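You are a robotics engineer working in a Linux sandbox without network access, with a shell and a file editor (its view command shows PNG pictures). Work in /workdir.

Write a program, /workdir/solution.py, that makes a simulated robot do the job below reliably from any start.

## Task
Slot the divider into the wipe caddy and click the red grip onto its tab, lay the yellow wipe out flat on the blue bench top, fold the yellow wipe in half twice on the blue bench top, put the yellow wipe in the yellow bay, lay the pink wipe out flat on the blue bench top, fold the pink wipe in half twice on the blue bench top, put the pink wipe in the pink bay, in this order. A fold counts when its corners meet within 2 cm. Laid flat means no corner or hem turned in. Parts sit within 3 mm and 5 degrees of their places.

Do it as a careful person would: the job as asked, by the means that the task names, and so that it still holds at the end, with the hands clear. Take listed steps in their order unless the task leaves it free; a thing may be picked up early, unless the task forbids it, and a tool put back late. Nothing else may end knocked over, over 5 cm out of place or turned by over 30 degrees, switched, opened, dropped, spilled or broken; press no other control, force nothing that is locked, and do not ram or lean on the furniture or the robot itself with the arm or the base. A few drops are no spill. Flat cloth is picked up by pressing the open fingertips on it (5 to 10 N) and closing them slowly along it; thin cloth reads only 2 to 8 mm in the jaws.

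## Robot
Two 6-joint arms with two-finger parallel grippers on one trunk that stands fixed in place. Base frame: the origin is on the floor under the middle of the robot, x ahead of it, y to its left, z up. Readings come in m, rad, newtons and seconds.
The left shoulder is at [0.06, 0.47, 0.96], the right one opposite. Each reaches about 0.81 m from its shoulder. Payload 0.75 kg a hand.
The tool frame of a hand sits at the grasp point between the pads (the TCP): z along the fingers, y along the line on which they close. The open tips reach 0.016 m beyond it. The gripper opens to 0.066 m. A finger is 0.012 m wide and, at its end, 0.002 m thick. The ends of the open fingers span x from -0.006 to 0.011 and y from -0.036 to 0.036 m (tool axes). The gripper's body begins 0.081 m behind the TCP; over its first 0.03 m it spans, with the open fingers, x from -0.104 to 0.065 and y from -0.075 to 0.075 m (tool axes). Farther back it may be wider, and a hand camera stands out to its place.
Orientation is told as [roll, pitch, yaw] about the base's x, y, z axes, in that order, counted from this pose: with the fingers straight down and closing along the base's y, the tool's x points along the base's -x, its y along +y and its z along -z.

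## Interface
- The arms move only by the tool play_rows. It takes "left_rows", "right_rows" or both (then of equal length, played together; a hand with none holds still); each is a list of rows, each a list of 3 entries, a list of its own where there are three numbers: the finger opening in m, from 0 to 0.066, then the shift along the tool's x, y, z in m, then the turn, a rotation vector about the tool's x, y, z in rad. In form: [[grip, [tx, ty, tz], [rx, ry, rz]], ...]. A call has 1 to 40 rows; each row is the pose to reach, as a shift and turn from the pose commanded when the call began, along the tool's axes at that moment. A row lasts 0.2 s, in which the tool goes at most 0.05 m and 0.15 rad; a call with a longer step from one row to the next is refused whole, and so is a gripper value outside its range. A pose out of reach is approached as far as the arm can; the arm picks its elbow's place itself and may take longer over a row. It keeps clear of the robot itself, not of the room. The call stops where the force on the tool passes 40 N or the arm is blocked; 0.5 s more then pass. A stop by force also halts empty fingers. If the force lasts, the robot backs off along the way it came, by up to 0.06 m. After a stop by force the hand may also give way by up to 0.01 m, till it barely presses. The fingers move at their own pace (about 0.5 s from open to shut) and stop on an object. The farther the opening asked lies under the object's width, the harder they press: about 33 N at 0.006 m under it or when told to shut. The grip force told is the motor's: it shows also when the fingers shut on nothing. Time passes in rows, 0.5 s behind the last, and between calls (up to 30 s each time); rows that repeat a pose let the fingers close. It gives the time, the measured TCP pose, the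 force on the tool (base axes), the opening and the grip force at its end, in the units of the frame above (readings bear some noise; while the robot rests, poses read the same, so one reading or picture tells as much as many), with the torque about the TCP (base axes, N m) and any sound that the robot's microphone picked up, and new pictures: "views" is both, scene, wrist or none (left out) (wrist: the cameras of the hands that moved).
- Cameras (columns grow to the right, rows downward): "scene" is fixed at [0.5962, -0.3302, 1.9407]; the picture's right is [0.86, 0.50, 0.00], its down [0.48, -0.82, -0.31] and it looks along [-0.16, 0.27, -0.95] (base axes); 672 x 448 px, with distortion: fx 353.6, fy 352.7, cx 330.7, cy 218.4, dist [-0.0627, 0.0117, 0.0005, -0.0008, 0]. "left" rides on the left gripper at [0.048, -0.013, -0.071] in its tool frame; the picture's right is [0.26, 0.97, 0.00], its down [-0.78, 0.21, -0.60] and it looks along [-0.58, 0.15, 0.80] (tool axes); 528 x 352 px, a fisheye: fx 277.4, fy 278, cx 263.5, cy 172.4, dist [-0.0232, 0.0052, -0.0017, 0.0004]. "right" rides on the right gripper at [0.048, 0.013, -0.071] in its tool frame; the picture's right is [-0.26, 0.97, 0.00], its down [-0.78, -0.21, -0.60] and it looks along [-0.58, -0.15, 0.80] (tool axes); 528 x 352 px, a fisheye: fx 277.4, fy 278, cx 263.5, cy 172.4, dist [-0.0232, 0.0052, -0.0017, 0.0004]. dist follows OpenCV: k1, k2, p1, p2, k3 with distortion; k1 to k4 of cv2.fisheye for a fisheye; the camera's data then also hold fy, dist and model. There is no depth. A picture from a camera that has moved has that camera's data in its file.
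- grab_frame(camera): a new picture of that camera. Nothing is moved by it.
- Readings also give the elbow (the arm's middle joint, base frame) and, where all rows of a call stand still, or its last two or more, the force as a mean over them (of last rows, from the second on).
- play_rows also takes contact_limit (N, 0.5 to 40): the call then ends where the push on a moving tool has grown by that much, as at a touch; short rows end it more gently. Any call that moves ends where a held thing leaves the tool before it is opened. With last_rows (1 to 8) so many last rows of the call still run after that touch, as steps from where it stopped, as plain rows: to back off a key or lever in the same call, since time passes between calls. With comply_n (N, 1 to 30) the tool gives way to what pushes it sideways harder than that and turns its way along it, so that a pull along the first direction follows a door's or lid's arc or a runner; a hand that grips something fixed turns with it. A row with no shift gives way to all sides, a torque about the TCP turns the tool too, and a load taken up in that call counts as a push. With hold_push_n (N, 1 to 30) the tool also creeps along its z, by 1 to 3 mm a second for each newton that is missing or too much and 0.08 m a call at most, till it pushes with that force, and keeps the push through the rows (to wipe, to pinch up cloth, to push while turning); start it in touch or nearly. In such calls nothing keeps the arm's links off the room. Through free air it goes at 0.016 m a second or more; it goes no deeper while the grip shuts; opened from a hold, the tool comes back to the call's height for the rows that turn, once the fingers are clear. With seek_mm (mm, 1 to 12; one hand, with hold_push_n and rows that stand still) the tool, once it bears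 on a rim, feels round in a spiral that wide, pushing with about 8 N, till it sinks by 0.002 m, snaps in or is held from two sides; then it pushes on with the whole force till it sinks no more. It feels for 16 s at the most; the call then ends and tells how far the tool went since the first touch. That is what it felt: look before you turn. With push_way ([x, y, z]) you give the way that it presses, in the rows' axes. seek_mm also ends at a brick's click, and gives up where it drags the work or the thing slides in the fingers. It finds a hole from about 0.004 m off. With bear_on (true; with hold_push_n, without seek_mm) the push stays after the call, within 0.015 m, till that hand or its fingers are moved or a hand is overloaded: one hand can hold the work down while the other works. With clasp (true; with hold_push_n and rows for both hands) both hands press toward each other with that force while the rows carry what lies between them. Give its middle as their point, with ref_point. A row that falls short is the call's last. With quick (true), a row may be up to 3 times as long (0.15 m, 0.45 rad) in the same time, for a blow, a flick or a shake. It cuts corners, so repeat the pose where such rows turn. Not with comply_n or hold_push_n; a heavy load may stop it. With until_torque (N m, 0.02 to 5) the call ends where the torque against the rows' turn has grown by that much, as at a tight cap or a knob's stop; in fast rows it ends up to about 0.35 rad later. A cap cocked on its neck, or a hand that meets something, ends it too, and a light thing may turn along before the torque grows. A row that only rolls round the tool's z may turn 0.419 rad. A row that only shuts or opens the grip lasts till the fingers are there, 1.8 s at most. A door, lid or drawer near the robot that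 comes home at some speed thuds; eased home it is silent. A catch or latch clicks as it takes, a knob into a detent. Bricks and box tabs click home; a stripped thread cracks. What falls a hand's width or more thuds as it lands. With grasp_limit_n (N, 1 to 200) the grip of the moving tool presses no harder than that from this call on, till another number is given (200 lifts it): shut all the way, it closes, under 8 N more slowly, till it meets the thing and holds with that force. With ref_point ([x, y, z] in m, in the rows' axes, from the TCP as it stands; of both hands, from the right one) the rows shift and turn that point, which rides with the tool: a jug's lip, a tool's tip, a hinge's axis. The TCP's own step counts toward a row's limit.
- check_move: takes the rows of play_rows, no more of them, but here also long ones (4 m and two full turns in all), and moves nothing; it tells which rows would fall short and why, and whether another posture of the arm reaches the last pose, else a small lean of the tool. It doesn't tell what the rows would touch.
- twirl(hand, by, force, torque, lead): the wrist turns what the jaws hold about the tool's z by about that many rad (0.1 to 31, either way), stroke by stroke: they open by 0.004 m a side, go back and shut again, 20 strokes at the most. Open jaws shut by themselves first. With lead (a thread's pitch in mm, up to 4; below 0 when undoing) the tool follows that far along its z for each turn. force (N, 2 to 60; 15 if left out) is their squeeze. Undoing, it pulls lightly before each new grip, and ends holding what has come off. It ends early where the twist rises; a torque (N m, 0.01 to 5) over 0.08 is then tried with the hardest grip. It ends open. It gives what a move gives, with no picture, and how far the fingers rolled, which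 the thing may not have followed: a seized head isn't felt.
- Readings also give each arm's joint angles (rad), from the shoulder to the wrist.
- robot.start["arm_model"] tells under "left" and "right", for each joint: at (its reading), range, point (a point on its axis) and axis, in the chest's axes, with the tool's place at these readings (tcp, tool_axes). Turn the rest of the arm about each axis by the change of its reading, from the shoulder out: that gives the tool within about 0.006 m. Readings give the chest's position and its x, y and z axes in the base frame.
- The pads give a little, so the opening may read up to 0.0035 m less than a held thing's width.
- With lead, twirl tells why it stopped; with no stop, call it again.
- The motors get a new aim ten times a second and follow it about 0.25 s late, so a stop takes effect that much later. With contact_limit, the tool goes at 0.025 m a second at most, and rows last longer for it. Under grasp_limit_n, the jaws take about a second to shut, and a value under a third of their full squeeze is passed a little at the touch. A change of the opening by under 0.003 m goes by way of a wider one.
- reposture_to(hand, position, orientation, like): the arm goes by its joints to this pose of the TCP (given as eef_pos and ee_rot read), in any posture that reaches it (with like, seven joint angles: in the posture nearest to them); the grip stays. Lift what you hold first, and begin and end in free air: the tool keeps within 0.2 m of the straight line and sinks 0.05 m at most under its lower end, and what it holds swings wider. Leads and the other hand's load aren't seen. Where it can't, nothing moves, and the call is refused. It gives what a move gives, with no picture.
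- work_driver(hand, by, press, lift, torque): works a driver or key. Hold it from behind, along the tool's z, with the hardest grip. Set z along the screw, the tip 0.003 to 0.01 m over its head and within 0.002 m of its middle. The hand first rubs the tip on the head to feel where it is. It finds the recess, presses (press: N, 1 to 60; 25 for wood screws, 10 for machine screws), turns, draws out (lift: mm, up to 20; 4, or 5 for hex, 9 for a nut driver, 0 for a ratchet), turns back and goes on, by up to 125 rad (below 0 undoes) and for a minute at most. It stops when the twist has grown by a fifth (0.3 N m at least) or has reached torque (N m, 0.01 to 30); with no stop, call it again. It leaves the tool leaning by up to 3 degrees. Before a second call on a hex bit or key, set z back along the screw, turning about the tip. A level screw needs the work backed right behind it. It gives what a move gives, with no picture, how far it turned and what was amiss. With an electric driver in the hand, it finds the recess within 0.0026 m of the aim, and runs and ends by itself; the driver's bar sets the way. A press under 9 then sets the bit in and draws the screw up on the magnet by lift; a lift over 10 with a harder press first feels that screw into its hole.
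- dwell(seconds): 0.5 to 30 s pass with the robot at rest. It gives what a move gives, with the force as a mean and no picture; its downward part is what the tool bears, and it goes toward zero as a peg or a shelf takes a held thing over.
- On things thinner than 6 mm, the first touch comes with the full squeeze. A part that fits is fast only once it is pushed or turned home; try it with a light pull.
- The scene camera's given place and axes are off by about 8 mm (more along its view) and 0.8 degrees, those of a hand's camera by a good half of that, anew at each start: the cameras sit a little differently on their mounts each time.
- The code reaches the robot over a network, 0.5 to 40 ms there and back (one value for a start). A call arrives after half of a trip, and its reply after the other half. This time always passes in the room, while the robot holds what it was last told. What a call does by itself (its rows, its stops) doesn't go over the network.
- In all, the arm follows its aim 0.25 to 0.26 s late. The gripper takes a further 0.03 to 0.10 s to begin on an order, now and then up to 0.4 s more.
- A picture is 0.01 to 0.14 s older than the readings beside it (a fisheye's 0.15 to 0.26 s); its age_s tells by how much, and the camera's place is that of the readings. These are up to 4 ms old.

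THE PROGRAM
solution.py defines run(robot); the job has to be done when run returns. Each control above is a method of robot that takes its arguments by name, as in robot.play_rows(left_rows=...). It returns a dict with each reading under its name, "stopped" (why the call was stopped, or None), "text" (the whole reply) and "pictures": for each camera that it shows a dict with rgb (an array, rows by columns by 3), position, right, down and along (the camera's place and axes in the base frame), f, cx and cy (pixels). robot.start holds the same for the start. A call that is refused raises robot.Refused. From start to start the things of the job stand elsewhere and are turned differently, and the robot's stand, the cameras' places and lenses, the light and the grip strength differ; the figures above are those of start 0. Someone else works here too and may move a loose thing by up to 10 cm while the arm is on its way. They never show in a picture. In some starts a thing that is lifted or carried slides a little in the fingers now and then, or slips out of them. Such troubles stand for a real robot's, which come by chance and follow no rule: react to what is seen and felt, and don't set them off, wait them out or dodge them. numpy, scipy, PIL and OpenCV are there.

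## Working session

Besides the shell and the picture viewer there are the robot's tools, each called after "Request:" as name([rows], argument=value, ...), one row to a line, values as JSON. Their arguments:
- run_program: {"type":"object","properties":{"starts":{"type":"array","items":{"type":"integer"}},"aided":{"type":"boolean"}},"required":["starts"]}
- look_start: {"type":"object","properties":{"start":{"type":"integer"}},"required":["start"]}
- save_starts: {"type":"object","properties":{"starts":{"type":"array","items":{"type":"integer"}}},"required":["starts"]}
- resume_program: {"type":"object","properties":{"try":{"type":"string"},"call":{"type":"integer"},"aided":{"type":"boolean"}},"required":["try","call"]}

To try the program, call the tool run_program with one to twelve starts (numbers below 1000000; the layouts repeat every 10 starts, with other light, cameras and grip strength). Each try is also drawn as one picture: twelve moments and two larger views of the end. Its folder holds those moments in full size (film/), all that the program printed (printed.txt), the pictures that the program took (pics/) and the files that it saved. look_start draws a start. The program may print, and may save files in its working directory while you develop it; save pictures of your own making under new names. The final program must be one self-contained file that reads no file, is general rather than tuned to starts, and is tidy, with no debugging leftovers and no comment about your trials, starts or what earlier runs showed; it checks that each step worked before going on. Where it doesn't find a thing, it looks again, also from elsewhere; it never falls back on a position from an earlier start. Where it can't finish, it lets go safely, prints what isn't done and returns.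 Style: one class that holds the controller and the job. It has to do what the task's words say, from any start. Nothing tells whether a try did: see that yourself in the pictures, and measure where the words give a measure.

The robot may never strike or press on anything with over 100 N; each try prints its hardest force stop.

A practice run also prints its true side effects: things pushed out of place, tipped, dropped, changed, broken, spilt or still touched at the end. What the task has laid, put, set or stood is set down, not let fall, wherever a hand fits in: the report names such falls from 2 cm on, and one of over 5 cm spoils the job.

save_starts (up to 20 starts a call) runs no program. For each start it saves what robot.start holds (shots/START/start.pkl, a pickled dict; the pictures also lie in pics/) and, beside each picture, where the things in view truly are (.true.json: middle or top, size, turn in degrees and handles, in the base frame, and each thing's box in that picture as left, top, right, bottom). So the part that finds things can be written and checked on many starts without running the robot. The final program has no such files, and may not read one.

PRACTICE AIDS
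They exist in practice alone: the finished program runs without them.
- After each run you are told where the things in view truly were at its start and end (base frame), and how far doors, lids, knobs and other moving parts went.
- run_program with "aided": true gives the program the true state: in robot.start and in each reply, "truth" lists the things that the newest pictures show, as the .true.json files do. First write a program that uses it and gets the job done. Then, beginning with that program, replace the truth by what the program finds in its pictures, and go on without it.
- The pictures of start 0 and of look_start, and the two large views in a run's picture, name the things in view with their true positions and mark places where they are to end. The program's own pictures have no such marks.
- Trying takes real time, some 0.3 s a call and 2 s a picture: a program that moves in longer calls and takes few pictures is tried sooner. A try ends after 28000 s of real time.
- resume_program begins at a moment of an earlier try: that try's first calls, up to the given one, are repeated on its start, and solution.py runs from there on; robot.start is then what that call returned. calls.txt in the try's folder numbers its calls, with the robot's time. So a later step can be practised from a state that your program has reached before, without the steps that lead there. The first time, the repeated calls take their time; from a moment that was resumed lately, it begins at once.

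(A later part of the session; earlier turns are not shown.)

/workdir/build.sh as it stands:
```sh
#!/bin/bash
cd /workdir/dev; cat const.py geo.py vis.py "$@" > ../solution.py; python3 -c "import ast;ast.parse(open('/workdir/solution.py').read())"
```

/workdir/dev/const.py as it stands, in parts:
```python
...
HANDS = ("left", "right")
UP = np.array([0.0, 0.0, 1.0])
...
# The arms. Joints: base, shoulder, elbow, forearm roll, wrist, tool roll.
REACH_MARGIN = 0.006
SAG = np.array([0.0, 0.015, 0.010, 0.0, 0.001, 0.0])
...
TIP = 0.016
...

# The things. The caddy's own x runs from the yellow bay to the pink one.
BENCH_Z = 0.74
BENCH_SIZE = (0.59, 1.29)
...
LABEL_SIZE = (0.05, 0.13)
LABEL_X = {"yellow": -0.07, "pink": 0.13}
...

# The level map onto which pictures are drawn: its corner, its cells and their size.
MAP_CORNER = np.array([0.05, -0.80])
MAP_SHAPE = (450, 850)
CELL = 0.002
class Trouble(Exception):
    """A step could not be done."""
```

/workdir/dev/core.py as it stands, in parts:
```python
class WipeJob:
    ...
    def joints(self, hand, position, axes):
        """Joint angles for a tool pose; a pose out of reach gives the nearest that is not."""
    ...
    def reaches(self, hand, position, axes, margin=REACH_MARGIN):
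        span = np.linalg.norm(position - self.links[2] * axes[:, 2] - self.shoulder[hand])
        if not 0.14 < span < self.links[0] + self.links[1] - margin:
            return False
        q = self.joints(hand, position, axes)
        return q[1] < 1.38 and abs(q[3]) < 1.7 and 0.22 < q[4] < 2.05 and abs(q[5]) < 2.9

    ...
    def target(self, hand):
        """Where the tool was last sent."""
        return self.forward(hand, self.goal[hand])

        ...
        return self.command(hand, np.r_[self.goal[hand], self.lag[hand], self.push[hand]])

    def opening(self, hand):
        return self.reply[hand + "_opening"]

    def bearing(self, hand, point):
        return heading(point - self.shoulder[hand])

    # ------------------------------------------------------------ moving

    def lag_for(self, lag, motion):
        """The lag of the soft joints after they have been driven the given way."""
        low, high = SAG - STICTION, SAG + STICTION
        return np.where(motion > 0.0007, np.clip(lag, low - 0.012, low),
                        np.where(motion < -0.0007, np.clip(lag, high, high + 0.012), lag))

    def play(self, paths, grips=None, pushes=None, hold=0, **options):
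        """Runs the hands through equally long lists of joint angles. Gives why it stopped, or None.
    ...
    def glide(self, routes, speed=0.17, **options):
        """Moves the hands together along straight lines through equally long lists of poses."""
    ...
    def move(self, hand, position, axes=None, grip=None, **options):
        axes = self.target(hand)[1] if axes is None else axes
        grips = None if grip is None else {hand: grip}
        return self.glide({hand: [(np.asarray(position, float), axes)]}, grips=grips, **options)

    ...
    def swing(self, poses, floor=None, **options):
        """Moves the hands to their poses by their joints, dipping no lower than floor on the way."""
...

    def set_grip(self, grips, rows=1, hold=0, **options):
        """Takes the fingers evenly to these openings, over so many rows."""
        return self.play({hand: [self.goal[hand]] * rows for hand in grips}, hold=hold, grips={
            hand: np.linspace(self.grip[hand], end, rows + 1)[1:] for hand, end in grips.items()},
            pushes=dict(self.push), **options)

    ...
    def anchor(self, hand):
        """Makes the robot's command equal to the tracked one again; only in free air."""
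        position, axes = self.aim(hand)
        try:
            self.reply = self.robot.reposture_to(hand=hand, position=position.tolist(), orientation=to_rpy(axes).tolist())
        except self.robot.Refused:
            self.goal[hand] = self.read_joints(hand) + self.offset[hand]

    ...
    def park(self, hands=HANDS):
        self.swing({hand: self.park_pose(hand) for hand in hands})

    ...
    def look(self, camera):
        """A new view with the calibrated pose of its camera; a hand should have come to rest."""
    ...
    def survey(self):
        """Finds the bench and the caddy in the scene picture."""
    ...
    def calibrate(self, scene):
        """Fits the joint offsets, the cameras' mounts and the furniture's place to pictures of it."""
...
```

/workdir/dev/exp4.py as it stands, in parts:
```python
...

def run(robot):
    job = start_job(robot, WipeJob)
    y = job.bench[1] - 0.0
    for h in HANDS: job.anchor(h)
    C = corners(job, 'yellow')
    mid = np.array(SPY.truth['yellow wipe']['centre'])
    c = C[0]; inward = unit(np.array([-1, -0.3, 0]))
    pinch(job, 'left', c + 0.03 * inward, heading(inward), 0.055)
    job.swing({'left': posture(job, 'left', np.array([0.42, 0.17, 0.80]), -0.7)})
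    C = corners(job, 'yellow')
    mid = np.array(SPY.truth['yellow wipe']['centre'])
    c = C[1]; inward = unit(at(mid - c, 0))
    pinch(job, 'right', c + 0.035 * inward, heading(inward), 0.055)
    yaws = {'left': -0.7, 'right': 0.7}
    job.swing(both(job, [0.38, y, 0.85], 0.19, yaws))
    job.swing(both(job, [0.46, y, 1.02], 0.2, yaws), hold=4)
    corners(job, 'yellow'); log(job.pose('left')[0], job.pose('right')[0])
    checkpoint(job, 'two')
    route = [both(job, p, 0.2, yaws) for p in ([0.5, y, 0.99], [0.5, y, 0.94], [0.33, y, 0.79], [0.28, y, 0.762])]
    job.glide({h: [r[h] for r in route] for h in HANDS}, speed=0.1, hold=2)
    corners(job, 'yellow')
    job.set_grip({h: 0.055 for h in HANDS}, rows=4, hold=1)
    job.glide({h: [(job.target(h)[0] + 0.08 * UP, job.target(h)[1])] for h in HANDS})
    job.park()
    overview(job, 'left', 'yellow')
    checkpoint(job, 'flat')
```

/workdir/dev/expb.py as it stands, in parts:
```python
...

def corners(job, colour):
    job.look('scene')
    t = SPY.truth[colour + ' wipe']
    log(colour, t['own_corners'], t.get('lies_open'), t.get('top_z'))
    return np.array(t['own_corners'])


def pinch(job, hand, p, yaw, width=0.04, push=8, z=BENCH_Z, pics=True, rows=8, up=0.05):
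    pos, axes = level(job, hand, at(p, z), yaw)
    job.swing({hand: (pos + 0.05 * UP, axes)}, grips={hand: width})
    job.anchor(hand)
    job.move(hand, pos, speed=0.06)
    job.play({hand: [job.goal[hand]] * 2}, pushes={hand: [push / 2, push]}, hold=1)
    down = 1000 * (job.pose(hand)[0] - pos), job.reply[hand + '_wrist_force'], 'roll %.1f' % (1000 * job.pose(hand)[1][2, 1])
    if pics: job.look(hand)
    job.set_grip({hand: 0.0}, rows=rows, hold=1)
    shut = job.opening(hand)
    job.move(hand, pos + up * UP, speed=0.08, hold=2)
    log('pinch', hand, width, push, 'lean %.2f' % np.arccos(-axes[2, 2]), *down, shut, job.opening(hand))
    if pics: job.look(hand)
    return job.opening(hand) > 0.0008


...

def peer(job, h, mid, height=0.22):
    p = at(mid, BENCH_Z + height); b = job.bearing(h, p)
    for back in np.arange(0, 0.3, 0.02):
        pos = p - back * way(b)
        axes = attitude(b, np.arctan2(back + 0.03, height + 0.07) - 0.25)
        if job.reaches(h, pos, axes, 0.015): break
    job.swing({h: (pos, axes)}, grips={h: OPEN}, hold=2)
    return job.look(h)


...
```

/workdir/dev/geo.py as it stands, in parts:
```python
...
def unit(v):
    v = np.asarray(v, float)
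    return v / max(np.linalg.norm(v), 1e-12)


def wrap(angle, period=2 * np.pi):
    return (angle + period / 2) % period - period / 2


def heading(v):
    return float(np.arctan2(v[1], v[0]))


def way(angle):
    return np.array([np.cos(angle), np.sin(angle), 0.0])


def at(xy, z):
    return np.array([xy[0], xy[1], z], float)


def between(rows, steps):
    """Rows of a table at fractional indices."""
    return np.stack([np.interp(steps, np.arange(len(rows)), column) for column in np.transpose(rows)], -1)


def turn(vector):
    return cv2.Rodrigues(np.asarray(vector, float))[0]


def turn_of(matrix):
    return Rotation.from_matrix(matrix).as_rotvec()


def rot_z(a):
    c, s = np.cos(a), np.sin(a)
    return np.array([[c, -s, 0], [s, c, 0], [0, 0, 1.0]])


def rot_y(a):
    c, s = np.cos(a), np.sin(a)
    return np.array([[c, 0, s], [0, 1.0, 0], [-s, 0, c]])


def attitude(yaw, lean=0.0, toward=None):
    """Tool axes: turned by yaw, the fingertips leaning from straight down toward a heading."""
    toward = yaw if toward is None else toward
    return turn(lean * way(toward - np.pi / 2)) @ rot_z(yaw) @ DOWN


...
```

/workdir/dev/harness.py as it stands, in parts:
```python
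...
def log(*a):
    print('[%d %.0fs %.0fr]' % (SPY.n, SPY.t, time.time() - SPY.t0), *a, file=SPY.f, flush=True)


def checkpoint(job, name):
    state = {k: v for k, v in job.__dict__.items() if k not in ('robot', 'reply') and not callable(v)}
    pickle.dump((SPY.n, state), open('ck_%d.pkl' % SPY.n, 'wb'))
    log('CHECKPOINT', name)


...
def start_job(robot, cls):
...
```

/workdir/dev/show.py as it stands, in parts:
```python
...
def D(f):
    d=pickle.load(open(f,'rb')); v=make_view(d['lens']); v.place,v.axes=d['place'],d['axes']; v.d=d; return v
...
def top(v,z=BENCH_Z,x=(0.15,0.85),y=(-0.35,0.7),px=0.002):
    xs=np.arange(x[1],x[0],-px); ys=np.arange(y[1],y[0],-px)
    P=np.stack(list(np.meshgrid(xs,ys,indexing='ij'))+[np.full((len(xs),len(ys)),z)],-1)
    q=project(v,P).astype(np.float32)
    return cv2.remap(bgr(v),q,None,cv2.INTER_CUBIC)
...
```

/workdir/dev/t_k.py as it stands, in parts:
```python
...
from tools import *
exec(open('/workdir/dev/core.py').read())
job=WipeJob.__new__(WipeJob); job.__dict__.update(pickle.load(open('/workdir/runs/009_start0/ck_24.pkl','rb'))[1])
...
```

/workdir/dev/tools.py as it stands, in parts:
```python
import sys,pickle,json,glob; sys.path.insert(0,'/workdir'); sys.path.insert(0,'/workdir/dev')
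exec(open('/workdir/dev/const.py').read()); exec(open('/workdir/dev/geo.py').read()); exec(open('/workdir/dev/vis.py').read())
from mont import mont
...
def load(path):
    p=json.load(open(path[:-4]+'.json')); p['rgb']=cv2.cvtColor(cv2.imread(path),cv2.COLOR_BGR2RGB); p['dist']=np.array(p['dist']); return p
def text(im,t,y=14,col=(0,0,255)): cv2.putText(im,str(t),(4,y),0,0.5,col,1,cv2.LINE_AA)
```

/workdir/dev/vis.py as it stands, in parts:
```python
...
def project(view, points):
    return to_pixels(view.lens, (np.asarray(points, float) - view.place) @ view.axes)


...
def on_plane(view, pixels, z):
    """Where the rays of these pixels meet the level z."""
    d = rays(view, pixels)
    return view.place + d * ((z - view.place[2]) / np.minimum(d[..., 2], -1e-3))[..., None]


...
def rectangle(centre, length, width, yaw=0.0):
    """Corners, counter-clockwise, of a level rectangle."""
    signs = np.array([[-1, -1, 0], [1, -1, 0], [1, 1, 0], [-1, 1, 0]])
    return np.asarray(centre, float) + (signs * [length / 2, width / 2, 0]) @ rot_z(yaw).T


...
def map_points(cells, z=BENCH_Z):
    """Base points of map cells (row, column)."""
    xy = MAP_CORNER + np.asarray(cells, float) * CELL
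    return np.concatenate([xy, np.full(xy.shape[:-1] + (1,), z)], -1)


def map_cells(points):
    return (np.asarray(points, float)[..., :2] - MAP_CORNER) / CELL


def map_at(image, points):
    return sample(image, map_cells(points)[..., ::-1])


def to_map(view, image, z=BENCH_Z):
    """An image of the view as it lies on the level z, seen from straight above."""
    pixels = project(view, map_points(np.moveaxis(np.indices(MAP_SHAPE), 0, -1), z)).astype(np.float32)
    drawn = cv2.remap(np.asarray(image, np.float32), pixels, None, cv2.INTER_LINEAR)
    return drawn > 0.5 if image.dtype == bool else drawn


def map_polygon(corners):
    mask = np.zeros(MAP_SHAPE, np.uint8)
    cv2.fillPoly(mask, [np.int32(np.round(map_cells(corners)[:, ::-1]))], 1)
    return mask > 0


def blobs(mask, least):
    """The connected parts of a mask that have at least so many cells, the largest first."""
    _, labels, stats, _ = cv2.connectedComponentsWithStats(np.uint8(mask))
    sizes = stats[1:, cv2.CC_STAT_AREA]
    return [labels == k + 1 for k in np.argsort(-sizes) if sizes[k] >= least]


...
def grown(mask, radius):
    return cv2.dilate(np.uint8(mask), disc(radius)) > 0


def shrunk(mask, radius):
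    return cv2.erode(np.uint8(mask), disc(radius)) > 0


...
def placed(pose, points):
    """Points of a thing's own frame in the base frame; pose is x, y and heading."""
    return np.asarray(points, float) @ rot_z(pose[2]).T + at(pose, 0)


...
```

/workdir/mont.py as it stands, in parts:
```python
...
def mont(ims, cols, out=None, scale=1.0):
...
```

View /workdir/v/a.png

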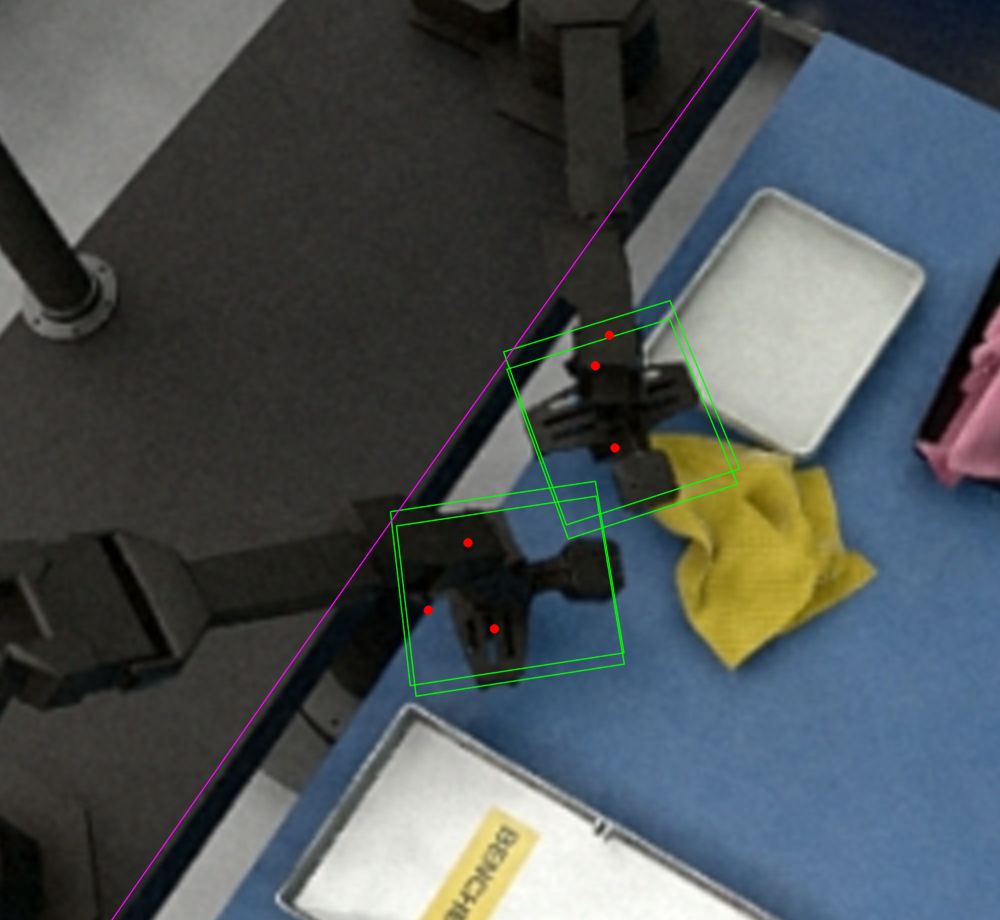

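```bash
cd /workdir; python3 - <<'EOF'
s=open('dev/const.py').read()
s=s.replace('''
# The things.''','''# Balls that cover a gripper (tool axes): x, y, z and radius.
HAND_BALLS = np.array([[0, -0.04, -0.05, 0.025], [0, 0.04, -0.05, 0.025], [0, -0.05, -0.09, 0.032],
                       [0, 0.05, -0.09, 0.032], [-0.08, 0, -0.105, 0.034], [0.04, 0, -0.09, 0.032],
                       [0, 0, -0.145, 0.045], [0, 0, -0.2, 0.045]])
PLATFORM_X, PLATFORM_Z = 0.17, 0.84

# The things.''')
s=s.replace('''
# The level map''','''WIPE = 0.25
PINCH_WIDTH = 0.05
PINCH_PUSH = 7.0

# The level map''')
open('dev/const.py','w').write(s)
s=open('dev/core.py').read()
s=s.replace("return q[1] < 1.38 and abs(q[3]) < 1.7 and 0.22 < q[4] < 2.05 and abs(q[5]) < 2.9","return q[1] < 1.38 and abs(q[3]) < 1.7 and 0.22 < q[4] < 2.05 and abs(q[5]) < 2.9")
s=s.replace('''    # ------------------------------------------------------------ moving
''','''    def tip(self, hand):
        """Where the fingertips were last sent."""
        position, axes = self.target(hand)
        return position + TIP * axes[:, 2]

    def yaw(self, hand):
        """The tool's turn about the upright, were it not leaning."""
        axes = self.target(hand)[1]
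        tilt = np.cross(axes[:, 2], -UP)
        return heading(turn(unit(tilt) * np.arccos(np.clip(-axes[2, 2], -1, 1))) @ -axes[:, 0])

    def stance(self, hand, tip, yaw, level=False, least=0.0):
        """The most upright pose with the fingertips at a point, or None; level keeps both equally high."""
        toward = self.bearing(hand, tip)
        if level:
            toward = yaw + np.pi * (np.cos(yaw - toward) < 0)
        for lean in np.arange(least, 0.85 if level else 1.6, 0.02):
            axes = attitude(yaw, lean, toward)
            if self.reaches(hand, tip - TIP * axes[:, 2], axes):
                return tip - TIP * axes[:, 2], axes
        return None

    def balls(self, hand, pose):
        """Middles and radii of balls that cover the gripper and the forearm."""
        q = self.joints(hand, *pose)
        forearm = (rot_z(q[0]) @ rot_y(q[1] + q[2]))[:, 2]
        middles = pose[0] + HAND_BALLS[:, :3] @ pose[1].T
        return np.vstack([middles, middles[-1] - np.outer([0.06, 0.12, 0.18], forearm)]), np.r_[HAND_BALLS[:, 3], [0.04] * 3]

    def clearance(self, poses):
        """How much room there is between the two arms, and between them and their platform."""
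        balls = [self.balls(hand, pose) for hand, pose in poses.items()]
        room = min(np.min(np.hypot(*np.maximum(m[:, [0, 2]] - [PLATFORM_X, PLATFORM_Z], 0).T) - r) for m, r in balls)
        if len(balls) == 2:
            (a, ra), (b, rb) = balls
            room = min(room, np.min(np.linalg.norm(a[:, None] - b, axis=2) - ra[:, None] - rb))
        return room

    # ------------------------------------------------------------ moving
''')
s=s.replace('''    def set_grip(self''','''    def carry(self, routes, speed=0.15, **options):
        """Takes the fingertips together through equally long lists of (x, y, z, yaw), leaning as needed."""
        marks = {hand: np.vstack([np.r_[self.tip(hand), self.yaw(hand)], route]) for hand, route in routes.items()}
        for hand, table in marks.items():
            bearings = np.array([self.bearing(hand, mark[:3]) for mark in table])
            table[:, 3] = bearings + wrap(table[:, 3] - bearings)
        legs = np.max([np.maximum(np.linalg.norm(np.diff(table[:, :3], axis=0), axis=1) / (0.2 * speed),
                                  np.abs(np.diff(table[:, 3])) / 0.12) for table in marks.values()], 0)
        counts = np.maximum(np.ceil(legs - 0.01), 1)
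        steps = np.concatenate([k + np.arange(1, count + 1) / count for k, count in enumerate(counts)])
        paths = {}
        for hand, table in marks.items():
            poses = [self.stance(hand, mark[:3], mark[3]) for mark in between(table, np.r_[0, steps])]
            if any(pose is None for pose in poses):
                raise Trouble("the %s hand cannot reach" % hand)
            rest = turn_of(self.target(hand)[1] @ poses[0][1].T)
            paths[hand] = []
            for k, (position, axes) in enumerate(poses[1:]):
                eased = turn(rest * max(0, 1 - (k + 1) / 8)) @ axes
                paths[hand].append(self.joints(hand, position + TIP * (axes - eased)[:, 2], eased))
        return self.play(paths, **options)

    def set_grip(self''')
open('dev/core.py','w').write(s)
s=open('dev/const.py').read()
s=s.replace("REACH_MARGIN = 0.006","REACH_MARGIN = 0.016")
open('dev/const.py','w').write(s)
open('dev/cloth.py','w').write('''
    # ------------------------------------------------------------ handling a wipe

    def wipe_mask(self, view, colour, z=BENCH_Z + 0.003):
        """Where the wipe covers the level map, or None."""
        mask = to_map(view, getattr(view, colour), z) & map_polygon(placed(self.bench, rectangle([0, 0, 0], 0.7, 1.4)))
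        mask &= ~map_polygon(placed(self.caddy, rectangle([LABEL_X[colour], 0, 0], *np.add(LABEL_SIZE, 0.03))))
        found = blobs(shrunk(grown(mask, 1), 1), 800)
        return ndimage.binary_fill_holes(found[0]) if found else None

    def pinch_options(self, hand, mask, point, width=PINCH_WIDTH):
        """Ways to set both fingertips on the cloth near a point, as (cost, middle, yaw, pose)."""
        depth = cv2.distanceTransform(np.uint8(mask), cv2.DIST_L2, 5) * CELL
        middles = map_points(map_cells(point) + np.moveaxis(np.indices((81, 81)), 0, -1).reshape(-1, 2) - 40)
        away = np.linalg.norm(middles - at(point, BENCH_Z), axis=1)
        options = []
        for yaw in self.bearing(hand, point) + np.radians(np.arange(-135, 136, 15)):
            half = way(yaw + np.pi / 2) * width / 2
            inside = np.min([map_at(depth, middles + side * half) for side in (-1, 0, 1)], 0)
            costs = away + 4 * np.maximum(0.007 - inside, 0) + (inside <= 0)
            middle = middles[np.argmin(costs)]
            pose = self.stance(hand, middle, yaw, level=True)
            if pose is not None and self.clearance({hand: pose}) > 0.005:
                lean = np.arccos(np.clip(-pose[1][2, 2], -1, 1))
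                options.append((costs.min() + 0.02 * lean ** 2 + 0.001 * (yaw - self.bearing(hand, point)) ** 2,
                                middle, yaw, pose))
        return sorted(options, key=lambda option: option[0])

    def pinch(self, poses, width=PINCH_WIDTH, push=PINCH_PUSH):
        """Presses the open fingertips on the cloth, closes them and lifts a little. Gives the hands that hold."""
        self.swing({hand: (position + 0.06 * UP, axes) for hand, (position, axes) in poses.items()},
                   grips=dict.fromkeys(poses, width))
        for hand in poses:
            self.anchor(hand)
        self.glide({hand: [pose] for hand, pose in poses.items()}, speed=0.08)
        self.play({hand: [self.goal[hand]] * 2 for hand in poses}, pushes=dict.fromkeys(poses, [push / 2, push]), hold=1)
        for h in poses: log('down', h, (1000 * (self.pose(h)[0] - poses[h][0])).round(1), self.reply[h + '_wrist_force'], 'roll %.0f lean %.2f' % (1000 * self.pose(h)[1][2, 1], np.arccos(-poses[h][1][2, 2] * 0.999999))); self.look(h)
        self.set_grip(dict.fromkeys(poses, 0.0), rows=6)
        self.glide({hand: [(position + 0.035 * UP, axes)] for hand, (position, axes) in poses.items()}, speed=0.06, hold=1)
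        for h in poses: log('pinched', h, self.opening(h)); self.look(h)
        return [hand for hand in poses if self.holds(hand)]

    def holds(self, hand):
        return self.grip[hand] == 0 and self.opening(hand) > 0.0007

    def let_go(self, hands, width=PINCH_WIDTH):
        self.set_grip(dict.fromkeys(hands, width), rows=4)
        self.carry({hand: [np.r_[self.tip(hand) + 0.07 * UP, self.yaw(hand)]] for hand in hands})

    def trail(self, ends, yaws, toward, length, rest=0.003):
        """Lays out what hangs from the hands: it touches down at length from their ends, and they draw back."""
        shape = [(length + 0.03, length + 0.03), (0.04, 0.045), (0.008, max(rest, 0.035)), (0.0, rest)]
        routes = {hand: [np.r_[at(ends[hand], BENCH_Z + height) + out * way(toward), yaws[hand]] for out, height in shape]
                  for hand in ends}
        self.carry({hand: route[:1] for hand, route in routes.items()}, hold=3)
        log('hang', {h: self.opening(h) for h in ends}); corners(self, self.colour)
        return self.carry({hand: route[1:] for hand, route in routes.items()}, speed=0.11, hold=1)
''')
s=open('dev/expb.py').read()
a=s.index('def corners'); b=s.index('def pinch'); c=s.index('def peer')
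open('dev/expb.py','w').write('\n\n'+s[a:b]+s[c:])
open('dev/exp4.py','w').write('''

def run(robot):
    job = start_job(robot, WipeJob)
    if job.caddy is None:
        for h in HANDS: job.anchor(h)
        job.calibrate(job.survey()); checkpoint(job, 'calibrated')
    colour = job.colour = 'yellow'
    M = np.array([max(job.bench[0] - 0.295 + 0.15, 0.38), job.caddy[1] + 0.1 + 0.165, BENCH_Z])
    mask = job.wipe_mask(job.look('scene'), colour, 0.77)
    mid = map_points(np.unravel_index(np.argmax(ndimage.distance_transform_edt(mask)), mask.shape))
    h = 'left'
    job.swing({h: job.stance(h, at(mid, 0.85), job.bearing(h, mid))}, grips={h: 0.05})
    job.move(h, at(mid, 0.768), speed=0.08)
    job.set_grip({h: 0}, hold=1); log(job.opening(h))
    job.carry({h: [np.r_[at(mid, 1.0), job.yaw(h)]]})
    length = 0.24
    for k in range(4):
        o = HANDS[h == 'left']
        toward = -0.65 if h == 'left' else 0.6
        end = M + (0.11 - length) * way(toward)
        job.trail({h: end}, {h: job.bearing(h, end)}, toward, length, rest=0.01 if k == 0 else 0.04)
        view = job.look('scene'); corners(job, colour)
        mask = job.wipe_mask(view, colour)
        P = map_points(np.argwhere(mask)); d = np.linalg.norm(P - job.tip(h), axis=1)
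        tip = P[np.argmax(d)]; log('tip', tip, d.max())
        if d.max() > 0.28: break
        job.let_go([h]); job.park([h])
        h = o
        for i in range(3):
            _, middle, yaw, pose = job.pinch_options(h, mask, tip)[i * 2]
            if job.pinch({h: pose}): break
        job.carry({h: [np.r_[at(M, 1.0), job.yaw(h)]]})
        length = 0.32
    peer(job, o, tip - 0.06 * way(toward), 0.15)
    checkpoint(job, 'cone')
''')
EOF
./build.sh core.py cloth.py harness.py expb.py exp4.py
```

```text
(no output)
```

Request:
run_program(starts=[0,3,4,5], aided=true)

```text
start 0: the program ran to its end; ended at 213 s after 107 calls; force stops 0; side effects: none; picture: runs/014_start0/film.png
truly, at the start (base frame, m): divider middle [0.617, -0.428, 0.779], turned -16.0 degrees; red grip middle [0.433, -0.501, 0.751], turned -13.0 degrees; yellow wipe middle [0.337, 0.4, 0.765], its own corners [[0.321, 0.513, 0.741], [0.325, 0.408, 0.745], [0.435, 0.328, 0.754], [0.25, 0.416, 0.775]], 28% lying open; blue bench top top [0.51, 0.05, 0.74], turned -90.0 degrees; yellow bay top [0.355, -0.25, 0.744], turned -90.0 degrees; pink wipe middle [0.569, 0.405, 0.762], its own corners [[0.605, 0.476, 0.745], [0.536, 0.43, 0.745], [0.515, 0.291, 0.777], [0.682, 0.417, 0.745]], 27% lying open; pink bay top [0.555, -0.25, 0.744], turned -90.0 degrees; white wash tray middle [0.346, 0.354, 0.752], turned -92.0 degrees; divider rest middle [0.617, -0.428, 0.752], turned -16.0 degrees
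truly, at the end (base frame, m): divider middle [0.617, -0.428, 0.779], turned -16.0 degrees; red grip middle [0.433, -0.501, 0.751], turned -13.0 degrees; yellow wipe middle [0.37, 0.031, 0.756], its own corners [[0.378, -0.034, 0.771], [0.401, -0.047, 0.741], [0.512, 0.046, 0.741], [0.463, 0.072, 0.741]], 26% lying open; blue bench top top [0.51, 0.05, 0.74], turned -90.0 degrees; yellow bay top [0.355, -0.25, 0.744], turned -90.0 degrees; pink wipe middle [0.569, 0.405, 0.762], its own corners [[0.605, 0.476, 0.745], [0.536, 0.43, 0.745], [0.515, 0.291, 0.777], [0.682, 0.417, 0.745]], 27% lying open; pink bay top [0.555, -0.25, 0.744], turned -90.0 degrees; wipe caddy middle [0.455, -0.25, 0.76], turned -90.0 degrees; white wash tray middle [0.346, 0.354, 0.752], turned -92.0 degrees

start 3: the program ran to its end; ended at 150 s after 70 calls; force stops 0; side effects: wp yellow is still touched; picture: runs/014_start3/film.png
truly, at the start (base frame, m): divider middle [0.585, -0.442, 0.779], turned 3.0 degrees; red grip middle [0.467, -0.509, 0.751], turned -137.0 degrees; yellow wipe middle [0.337, 0.394, 0.761], its own corners [[0.308, 0.498, 0.745], [0.342, 0.421, 0.745], [0.436, 0.345, 0.774], [0.25, 0.382, 0.745]], 28% lying open; blue bench top top [0.51, 0.05, 0.74], turned -90.0 degrees; yellow bay top [0.355, -0.25, 0.744], turned -90.0 degrees; pink wipe middle [0.569, 0.413, 0.765], its own corners [[0.592, 0.491, 0.742], [0.534, 0.413, 0.741], [0.508, 0.288, 0.745], [0.679, 0.44, 0.755]], 29% lying open; pink bay top [0.555, -0.25, 0.744], turned -90.0 degrees; white wash tray middle [0.34, 0.378, 0.752], turned -99.0 degrees; wipe caddy middle [0.455, -0.25, 0.76], turned -90.0 degrees; black wash tray middle [0.593, 0.298, 0.752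], turned -84.0 degrees
truly, at the end (base frame, m): divider middle [0.585, -0.442, 0.779], turned 3.0 degrees; red grip middle [0.467, -0.509, 0.751], turned -137.0 degrees; yellow wipe middle [0.347, 0.026, 0.755], its own corners [[0.457, 0.108, 0.743], [0.416, -0.084, 0.741], [0.421, -0.059, 0.776], [0.223, 0.155, 0.767]], 44% lying open; blue bench top top [0.51, 0.05, 0.74], turned -90.0 degrees; yellow bay top [0.355, -0.25, 0.744], turned -90.0 degrees; pink wipe middle [0.569, 0.413, 0.765], its own corners [[0.592, 0.491, 0.742], [0.534, 0.413, 0.741], [0.508, 0.288, 0.745], [0.679, 0.44, 0.755]], 29% lying open; pink bay top [0.555, -0.25, 0.744], turned -90.0 degrees; wipe caddy middle [0.455, -0.25, 0.76], turned -90.0 degrees; white wash tray middle [0.34, 0.378, 0.752], turned -99.0 degrees; black wash tray middle [0.593, 0.298, 0.752], turned -84.0 degrees

start 4: the program ran to its end; ended at 177 s after 87 calls; force stops 0; side effects: wp yellow is still touched; picture: runs/014_start4/film.png
truly, at the start (base frame, m): divider middle [0.583, -0.476, 0.779], turned 24.0 degrees; red grip middle [0.46, -0.543, 0.751], turned 81.0 degrees; yellow wipe middle [0.291, 0.361, 0.766], its own corners [[0.277, 0.479, 0.746], [0.281, 0.367, 0.745], [0.388, 0.265, 0.748], [0.232, 0.394, 0.745]], 19% lying open; blue bench top top [0.46, 0.0, 0.74], turned -90.0 degrees; yellow bay top [0.305, -0.3, 0.744], turned -90.0 degrees; pink wipe middle [0.518, 0.361, 0.763], its own corners [[0.546, 0.45, 0.747], [0.479, 0.368, 0.745], [0.459, 0.247, 0.767], [0.62, 0.361, 0.752]], 26% lying open; pink bay top [0.505, -0.3, 0.744], turned -90.0 degrees; wipe caddy middle [0.405, -0.3, 0.76], turned -90.0 degrees; black wash tray middle [0.54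, 0.304, 0.752], turned -78.0 degrees; white wash tray middle [0.296, 0.408, 0.752], turned -92.0 degrees; divider rest middle [0.583, -0.476, 0.752], turned 24.0 degrees
truly, at the end (base frame, m): divider middle [0.583, -0.476, 0.779], turned 24.0 degrees; red grip middle [0.46, -0.543, 0.751], turned 81.0 degrees; yellow wipe middle [0.349, -0.077, 0.755], its own corners [[0.455, -0.062, 0.741], [0.215, -0.129, 0.775], [0.434, -0.081, 0.753], [0.46, -0.021, 0.758]], 33% lying open; blue bench top top [0.46, 0.0, 0.74], turned -90.0 degrees; yellow bay top [0.305, -0.3, 0.744], turned -90.0 degrees; pink wipe middle [0.518, 0.361, 0.763], its own corners [[0.546, 0.45, 0.747], [0.479, 0.368, 0.745], [0.459, 0.247, 0.767], [0.62, 0.361, 0.752]], 26% lying open; pink bay top [0.505, -0.3, 0.744], turned -90.0 degrees; wipe caddy middle [0.405, -0.3, 0.76], turned -90.0 degrees; black wash tray middle [0.54, 0.304, 0.752], turned -78.0 degrees

start 5: the program ran to its end; ended at 225 s after 115 calls; force stops 0; side effects: wp yellow is still touched; picture: runs/014_start5/film.png
truly, at the start (base frame, m): divider middle [0.63, -0.44, 0.779], turned 34.0 degrees; red grip middle [0.361, -0.435, 0.751], turned 133.0 degrees; yellow wipe middle [0.391, 0.406, 0.762], its own corners [[0.371, 0.518, 0.746], [0.389, 0.42, 0.745], [0.492, 0.326, 0.758], [0.316, 0.428, 0.752]], 20% lying open; blue bench top top [0.56, 0.05, 0.74], turned -90.0 degrees; yellow bay top [0.405, -0.25, 0.744], turned -90.0 degrees; pink wipe middle [0.609, 0.416, 0.765], its own corners [[0.639, 0.484, 0.742], [0.581, 0.417, 0.741], [0.596, 0.285, 0.742], [0.723, 0.435, 0.743]], 25% lying open; pink bay top [0.605, -0.25, 0.744], turned -90.0 degrees; white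 wash tray middle [0.404, 0.373, 0.752], turned -93.0 degrees; black wash tray middle [0.715, 0.304, 0.752], turned -81.0 degrees
truly, at the end (base frame, m): divider middle [0.63, -0.44, 0.779], turned 34.0 degrees; red grip middle [0.361, -0.435, 0.751], turned 133.0 degrees; yellow wipe middle [0.271, -0.525, 0.87], its own corners [[0.361, -0.534, 0.741], [0.27, -0.502, 0.905], [0.19, -0.531, 0.902], [0.259, -0.486, 0.741]], 16% lying open; blue bench top top [0.56, 0.05, 0.74], turned -90.0 degrees; yellow bay top [0.405, -0.25, 0.744], turned -90.0 degrees; pink wipe middle [0.609, 0.416, 0.765], its own corners [[0.639, 0.484, 0.742], [0.581, 0.417, 0.741], [0.596, 0.285, 0.742], [0.723, 0.435, 0.743]], 25% lying open; pink bay top [0.605, -0.25, 0.744], turned -90.0 degrees; white wash tray middle [0.404, 0.373, 0.752], turned -93.0 degrees; wipe caddy middle [0.505, -0.25, 0.76], turned -90.0 degrees
```

```bash
cd /workdir; for s in 0 3 4 5; do echo == $s; grep -v "yellow \[\[" runs/014_start$s/log.txt | cut -c1-150; done; cat > dev/sheet.py <<'EOF'
import sys; sys.path.insert(0,'/workdir/dev')
from show import *
# sheet.py cols first run...   : top views of scene pictures, work zone only
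def zone(v,px=0.0025):
    b=v.d['bench']; x=(b[0]-0.36,b[0]+0.17); y=(b[1]-0.3,b[1]+0.25)
    im=top(v,0.742,x,y,px)
    for c in('yellow','pink'):
        t=v.d['truth'].get(c+' wipe')
        if t:
            for k,p in enumerate(t['own_corners']):
                q=on_plane(v,project(v,np.array(p)),0.742)
                cv2.circle(im,(int((y[1]-q[1])/px),int((x[1]-q[0])/px)),3,[(0,0,255),(0,255,0),(255,0,0),(255,255,255)][k],1)
    return im
if __name__=='__main__':
    ims=[]
    for run in sys.argv[3:]:
        for f in sorted(glob.glob('/workdir/runs/%s/dbg/*scene.pkl'%run),key=lambda f:int(f.split('/')[-1].split('_')[0])):
            n=int(f.split('/')[-1].split('_')[0])
            if n<int(sys.argv[2]): continue
            v=D(f)
            if max(v.d['pose'][h][0][2] for h in HANDS)>1.2: continue
            im=cv2.resize(zone(v),(220,212)); text(im,run.split('start')[1]+':%d'%n); ims.append(im)
    mont(ims,int(sys.argv[1]),'/workdir/v/m.png',1)
EOF
python3 dev/sheet.py 7 27 014_start0 014_start3 014_start4 014_start5
```

```text
== 0
[24 49s 44r] CHECKPOINT calibrated
[28 57s 54r] 0.0033
[30 64s 71r] hang {'left': 0.0029}
[34 68s 88r] tip [0.496 0.018 0.74 ] 0.23232750858911363
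[41 86s 104r] down right [0.1 7.  5.6] [-4.3, -3.5, 12.2] roll 1 lean 0.30
[44 90s 113r] pinched right 0.0031
[47 95s 122r] hang {'right': 0.0031}
[51 100s 136r] tip [0.37  0.094 0.74 ] 0.25957549105902605
[58 115s 149r] down left [-0.6 -2.3  1.5] [-1.9, 1.7, 13.6] roll -2 lean 0.00
[61 124s 165r] pinched left 0.0024
[64 130s 178r] hang {'left': 0.0024}
[68 135s 193r] tip [ 0.376 -0.07   0.74 ] 0.27043233561004476
[75 151s 206r] down right [-1.9  3.3  3.1] [-7.1, -8.3, 16.6] roll 5 lean 0.00
[77 153s 213r] STOP stopped in row 5 (right hand): the held thing left the tool; the commanded pose is now the measured one
[78 155s 216r] pinched right 0.0504
[83 164s 223r] down right [ 3.3 -0.4  2.1] [-1.8, -1.4, 15.3] roll -9 lean 0.00
[86 172s 242r] pinched right 0.0026
[89 178s 259r] hang {'right': 0.0024}
[93 184s 275r] tip [0.428 0.054 0.74 ] 0.27471521708922775
[100 200s 291r] down left [-2.  -3.6  2.4] [-8.5, 8.4, 16.4] roll -5 lean 0.00
[103 209s 310r] pinched left 0.0033
[107 213s 322r] CHECKPOINT cone
== 3
[24 50s 45r] CHECKPOINT calibrated
[28 60s 59r] 0.0031
[30 67s 73r] hang {'left': 0.0022}
[34 72s 86r] tip [ 0.454 -0.022  0.74 ] 0.21238368388267106
[41 89s 104r] down right [-0.6  2.6  3.5] [3.5, 3.3, 14.7] roll 3 lean 0.02
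[44 98s 127r] pinched right 0.0073
[47 103s 141r] hang {'right': 0.007}
[51 108s 158r] tip [0.434 0.014 0.74 ] 0.25879281772320545
[58 124s 174r] down left [ 0.  -0.1  0.2] [-6.9, 8.9, 14.9] roll 3 lean 0.00
[61 133s 190r] pinched left 0.0025
[64 140s 204r] hang {'left': 0.0025}
[68 145s 224r] tip [ 0.422 -0.094  0.74 ] 0.31834678808741546
[70 150s 235r] CHECKPOINT cone
== 4
[24 50s 46r] CHECKPOINT calibrated
[28 57s 56r] 0.0082
[30 64s 72r] hang {'left': 0.0046}
[34 69s 89r] tip [ 0.464 -0.014  0.74 ] 0.19582415129083397
[41 91s 121r] down right [-0.7  2.3  2. ] [5.1, 7.2, 13.7] roll 4 lean 0.08
[44 95s 135r] pinched right 0.0023
[47 102s 149r] hang {'right': 0.0023}
[51 107s 163r] tip [ 0.44 -0.01  0.74] 0.277928982642283
[58 123s 178r] down left [-2.6 -2.1  2.8] [-3.3, 4.6, 15.0] roll 5 lean 0.16
[61 127s 190r] pinched left 0.0029
[64 134s 204r] hang {'left': 0.0029}
[68 139s 219r] tip [ 0.418 -0.08   0.74 ] 0.2694657536835014
[75 155s 231r] down right [-1.5  3.3  2. ] [4.8, 6.3, 14.7] roll 7 lean 0.00
[78 159s 240r] pinched right 0.0019
[81 166s 254r] hang {'right': 0.0019}
[85 171s 269r] tip [ 0.454 -0.02   0.74 ] 0.2848877529112934
[87 177s 280r] CHECKPOINT cone
== 5
[24 49s 43r] CHECKPOINT calibrated
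[28 60s 66r] 0.0031
[30 67s 92r] hang {'left': 0.0031}
[34 72s 116r] tip [0.48  0.042 0.74 ] 0.18065730471954816
[41 88s 135r] down right [0.7 5.7 6.6] [10.7, 11.6, 13.2] roll -10 lean 0.40
[44 93s 146r] pinched right 0.0029
[47 98s 161r] hang {'right': 0.0029}
[51 104s 176r] tip [0.43  0.034 0.74 ] 0.24052369428994433
[58 121s 194r] down left [-1.7 -0.9  1.4] [1.2, -1.0, 14.6] roll 2 lean 0.02
[61 130s 222r] pinched left 0.0031
[64 136s 241r] hang {'left': 0.0031}
[68 141s 257r] tip [0.396 0.024 0.74 ] 0.19678702928261718
[75 158s 271r] down right [-1.3  2.1  2.1] [6.3, 7.8, 15.0] roll -2 lean 0.06
[78 167s 292r] pinched right 0.0018
[81 171s 306r] hang {'right': 0.0018}
[85 177s 320r] tip [0.312 0.066 0.74 ] 0.19009406568310241
[92 193s 353r] down left [-2.2 -0.5 -0.9] [-3.9, 6.1, 12.1] roll -0 lean 0.00
[95 196s 359r] pinched left 0.0
[100 205s 374r] down left [-1.8 -1.2 -1. ] [-2.7, 4.5, 11.7] roll -1 lean 0.00
[103 210s 381r] pinched left 0.0
[108 214s 388r] down left [-0.3  0.2 -0.8] [2.5, -2.5, 10.9] roll -1 lean 0.00
[111 218s 396r] pinched left 0.0
[115 225s 410r] CHECKPOINT cone
```

View /workdir/v/m.png

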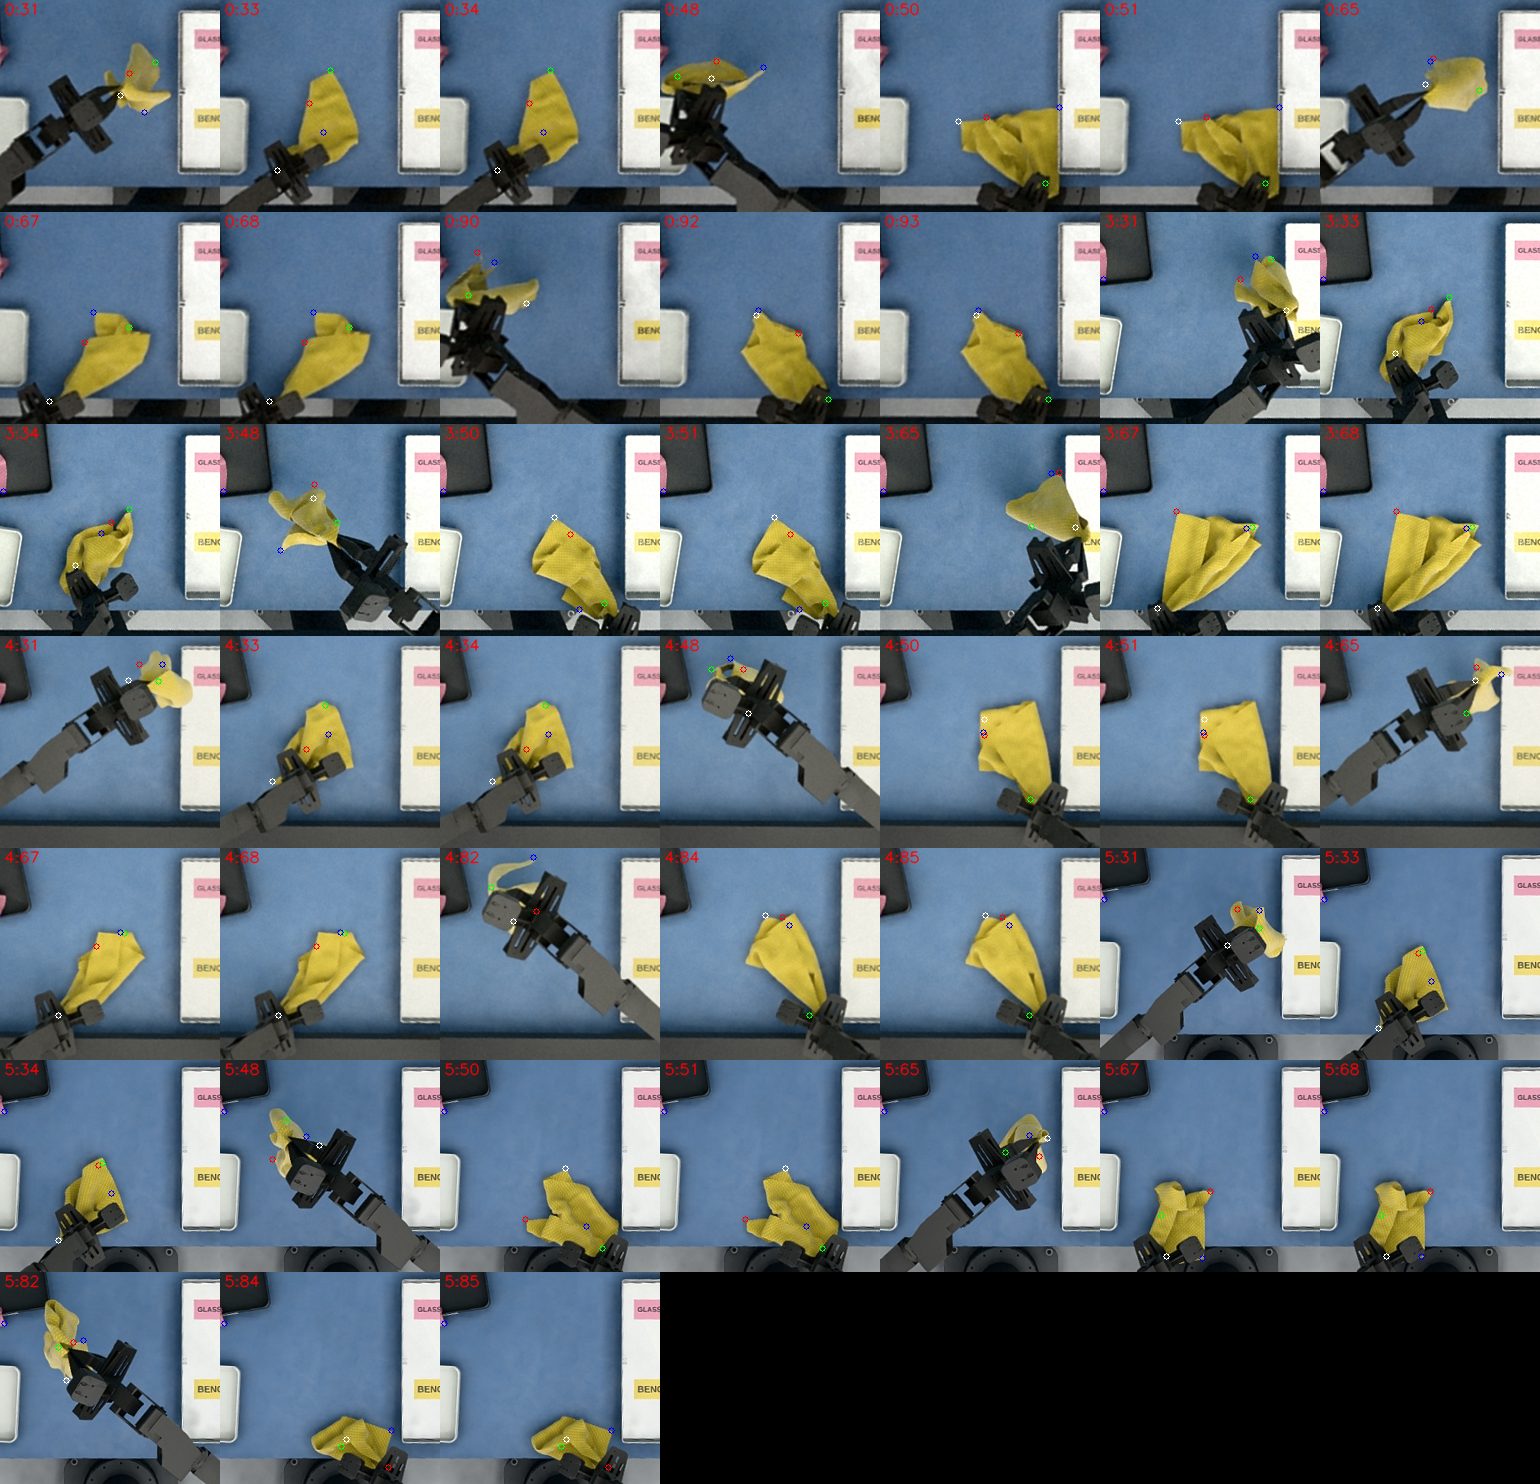

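```bash
cd /workdir; python3 - <<'EOF'
import sys; sys.path.insert(0,'/workdir/dev')
from show import *
for run,ns in (('014_start0',(31,48,65,90)),('014_start3',(31,48,65)),('014_start4',(31,48,65,82)),('014_start5',(31,48,65,82))):
    for n in ns:
        d=pickle.load(open('runs/%s/dbg/%03d_scene.pkl'%(run,n),'rb'))
        h=min(HANDS,key=lambda h:d['opening'][h]); p,R=d['pose'][h]; tip=p+0.016*R[:,2]
        C=np.array(d['truth']['yellow wipe']['own_corners'])
        print(run[-1],n,h[0],'lean %.1f'%np.arccos(-R[2,2]),'z %.2f'%(tip[2]-0.74),np.int32(1000*(C-tip)).tolist())
EOF
python3 dev/show.py 014_start4 4 0.6 41-44 58-61 75-78 87
```

```text
0 31 l lean 0.7 z 0.27 [[7, 29, -205], [32, -25, -232], [-69, -27, -108], [-29, 20, -94]]
0 48 r lean 1.0 z 0.34 [[40, 4, -198], [24, -1, -12], [23, -87, -235], [-9, 68, -325]]
0 65 l lean 0.9 z 0.35 [[53, 16, -105], [-34, -39, -294], [39, 54, -217], [10, 7, -21]]
0 90 r lean 1.0 z 0.34 [[86, 23, -146], [12, -27, 4], [60, 36, -262], [-42, -13, -332]]
3 31 l lean 0.7 z 0.27 [[18, 23, -231], [68, -49, -225], [91, 24, -100], [-23, -41, -100]]
3 48 r lean 1.0 z 0.35 [[46, -16, -233], [23, -19, 15], [-75, 65, -146], [4, -23, -294]]
3 65 l lean 0.9 z 0.35 [[80, -42, -232], [-70, -9, -345], [74, -29, -248], [13, 2, -12]]
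4 31 l lean 0.9 z 0.26 [[51, 19, -139], [17, -27, -197], [42, -22, -47], [9, 46, -60]]
4 48 r lean 0.8 z 0.35 [[41, -17, -232], [19, 21, 10], [65, 13, -236], [-58, -20, -346]]
4 65 l lean 1.1 z 0.34 [[45, -12, -213], [-55, 2, -319], [31, -71, -233], [2, 5, 1]]
4 82 r lean 0.8 z 0.35 [[-24, -42, -279], [9, 25, -6], [90, -39, -201], [-47, 16, -341]]
5 31 l lean 0.8 z 0.26 [[47, 23, -210], [2, -28, -212], [37, -17, -72], [-36, 49, -98]]
5 48 r lean 1.1 z 0.34 [[-44, 56, -238], [31, 1, -22], [5, -23, -210], [-13, -48, -295]]
5 65 l lean 1.0 z 0.35 [[-36, -23, -247], [-27, 55, -279], [9, 4, -162], [0, -18, 1]]
5 82 r lean 1.1 z 0.34 [[10, -12, -11], [3, 25, -98], [20, -21, -140], [-65, 23, -215]]
```

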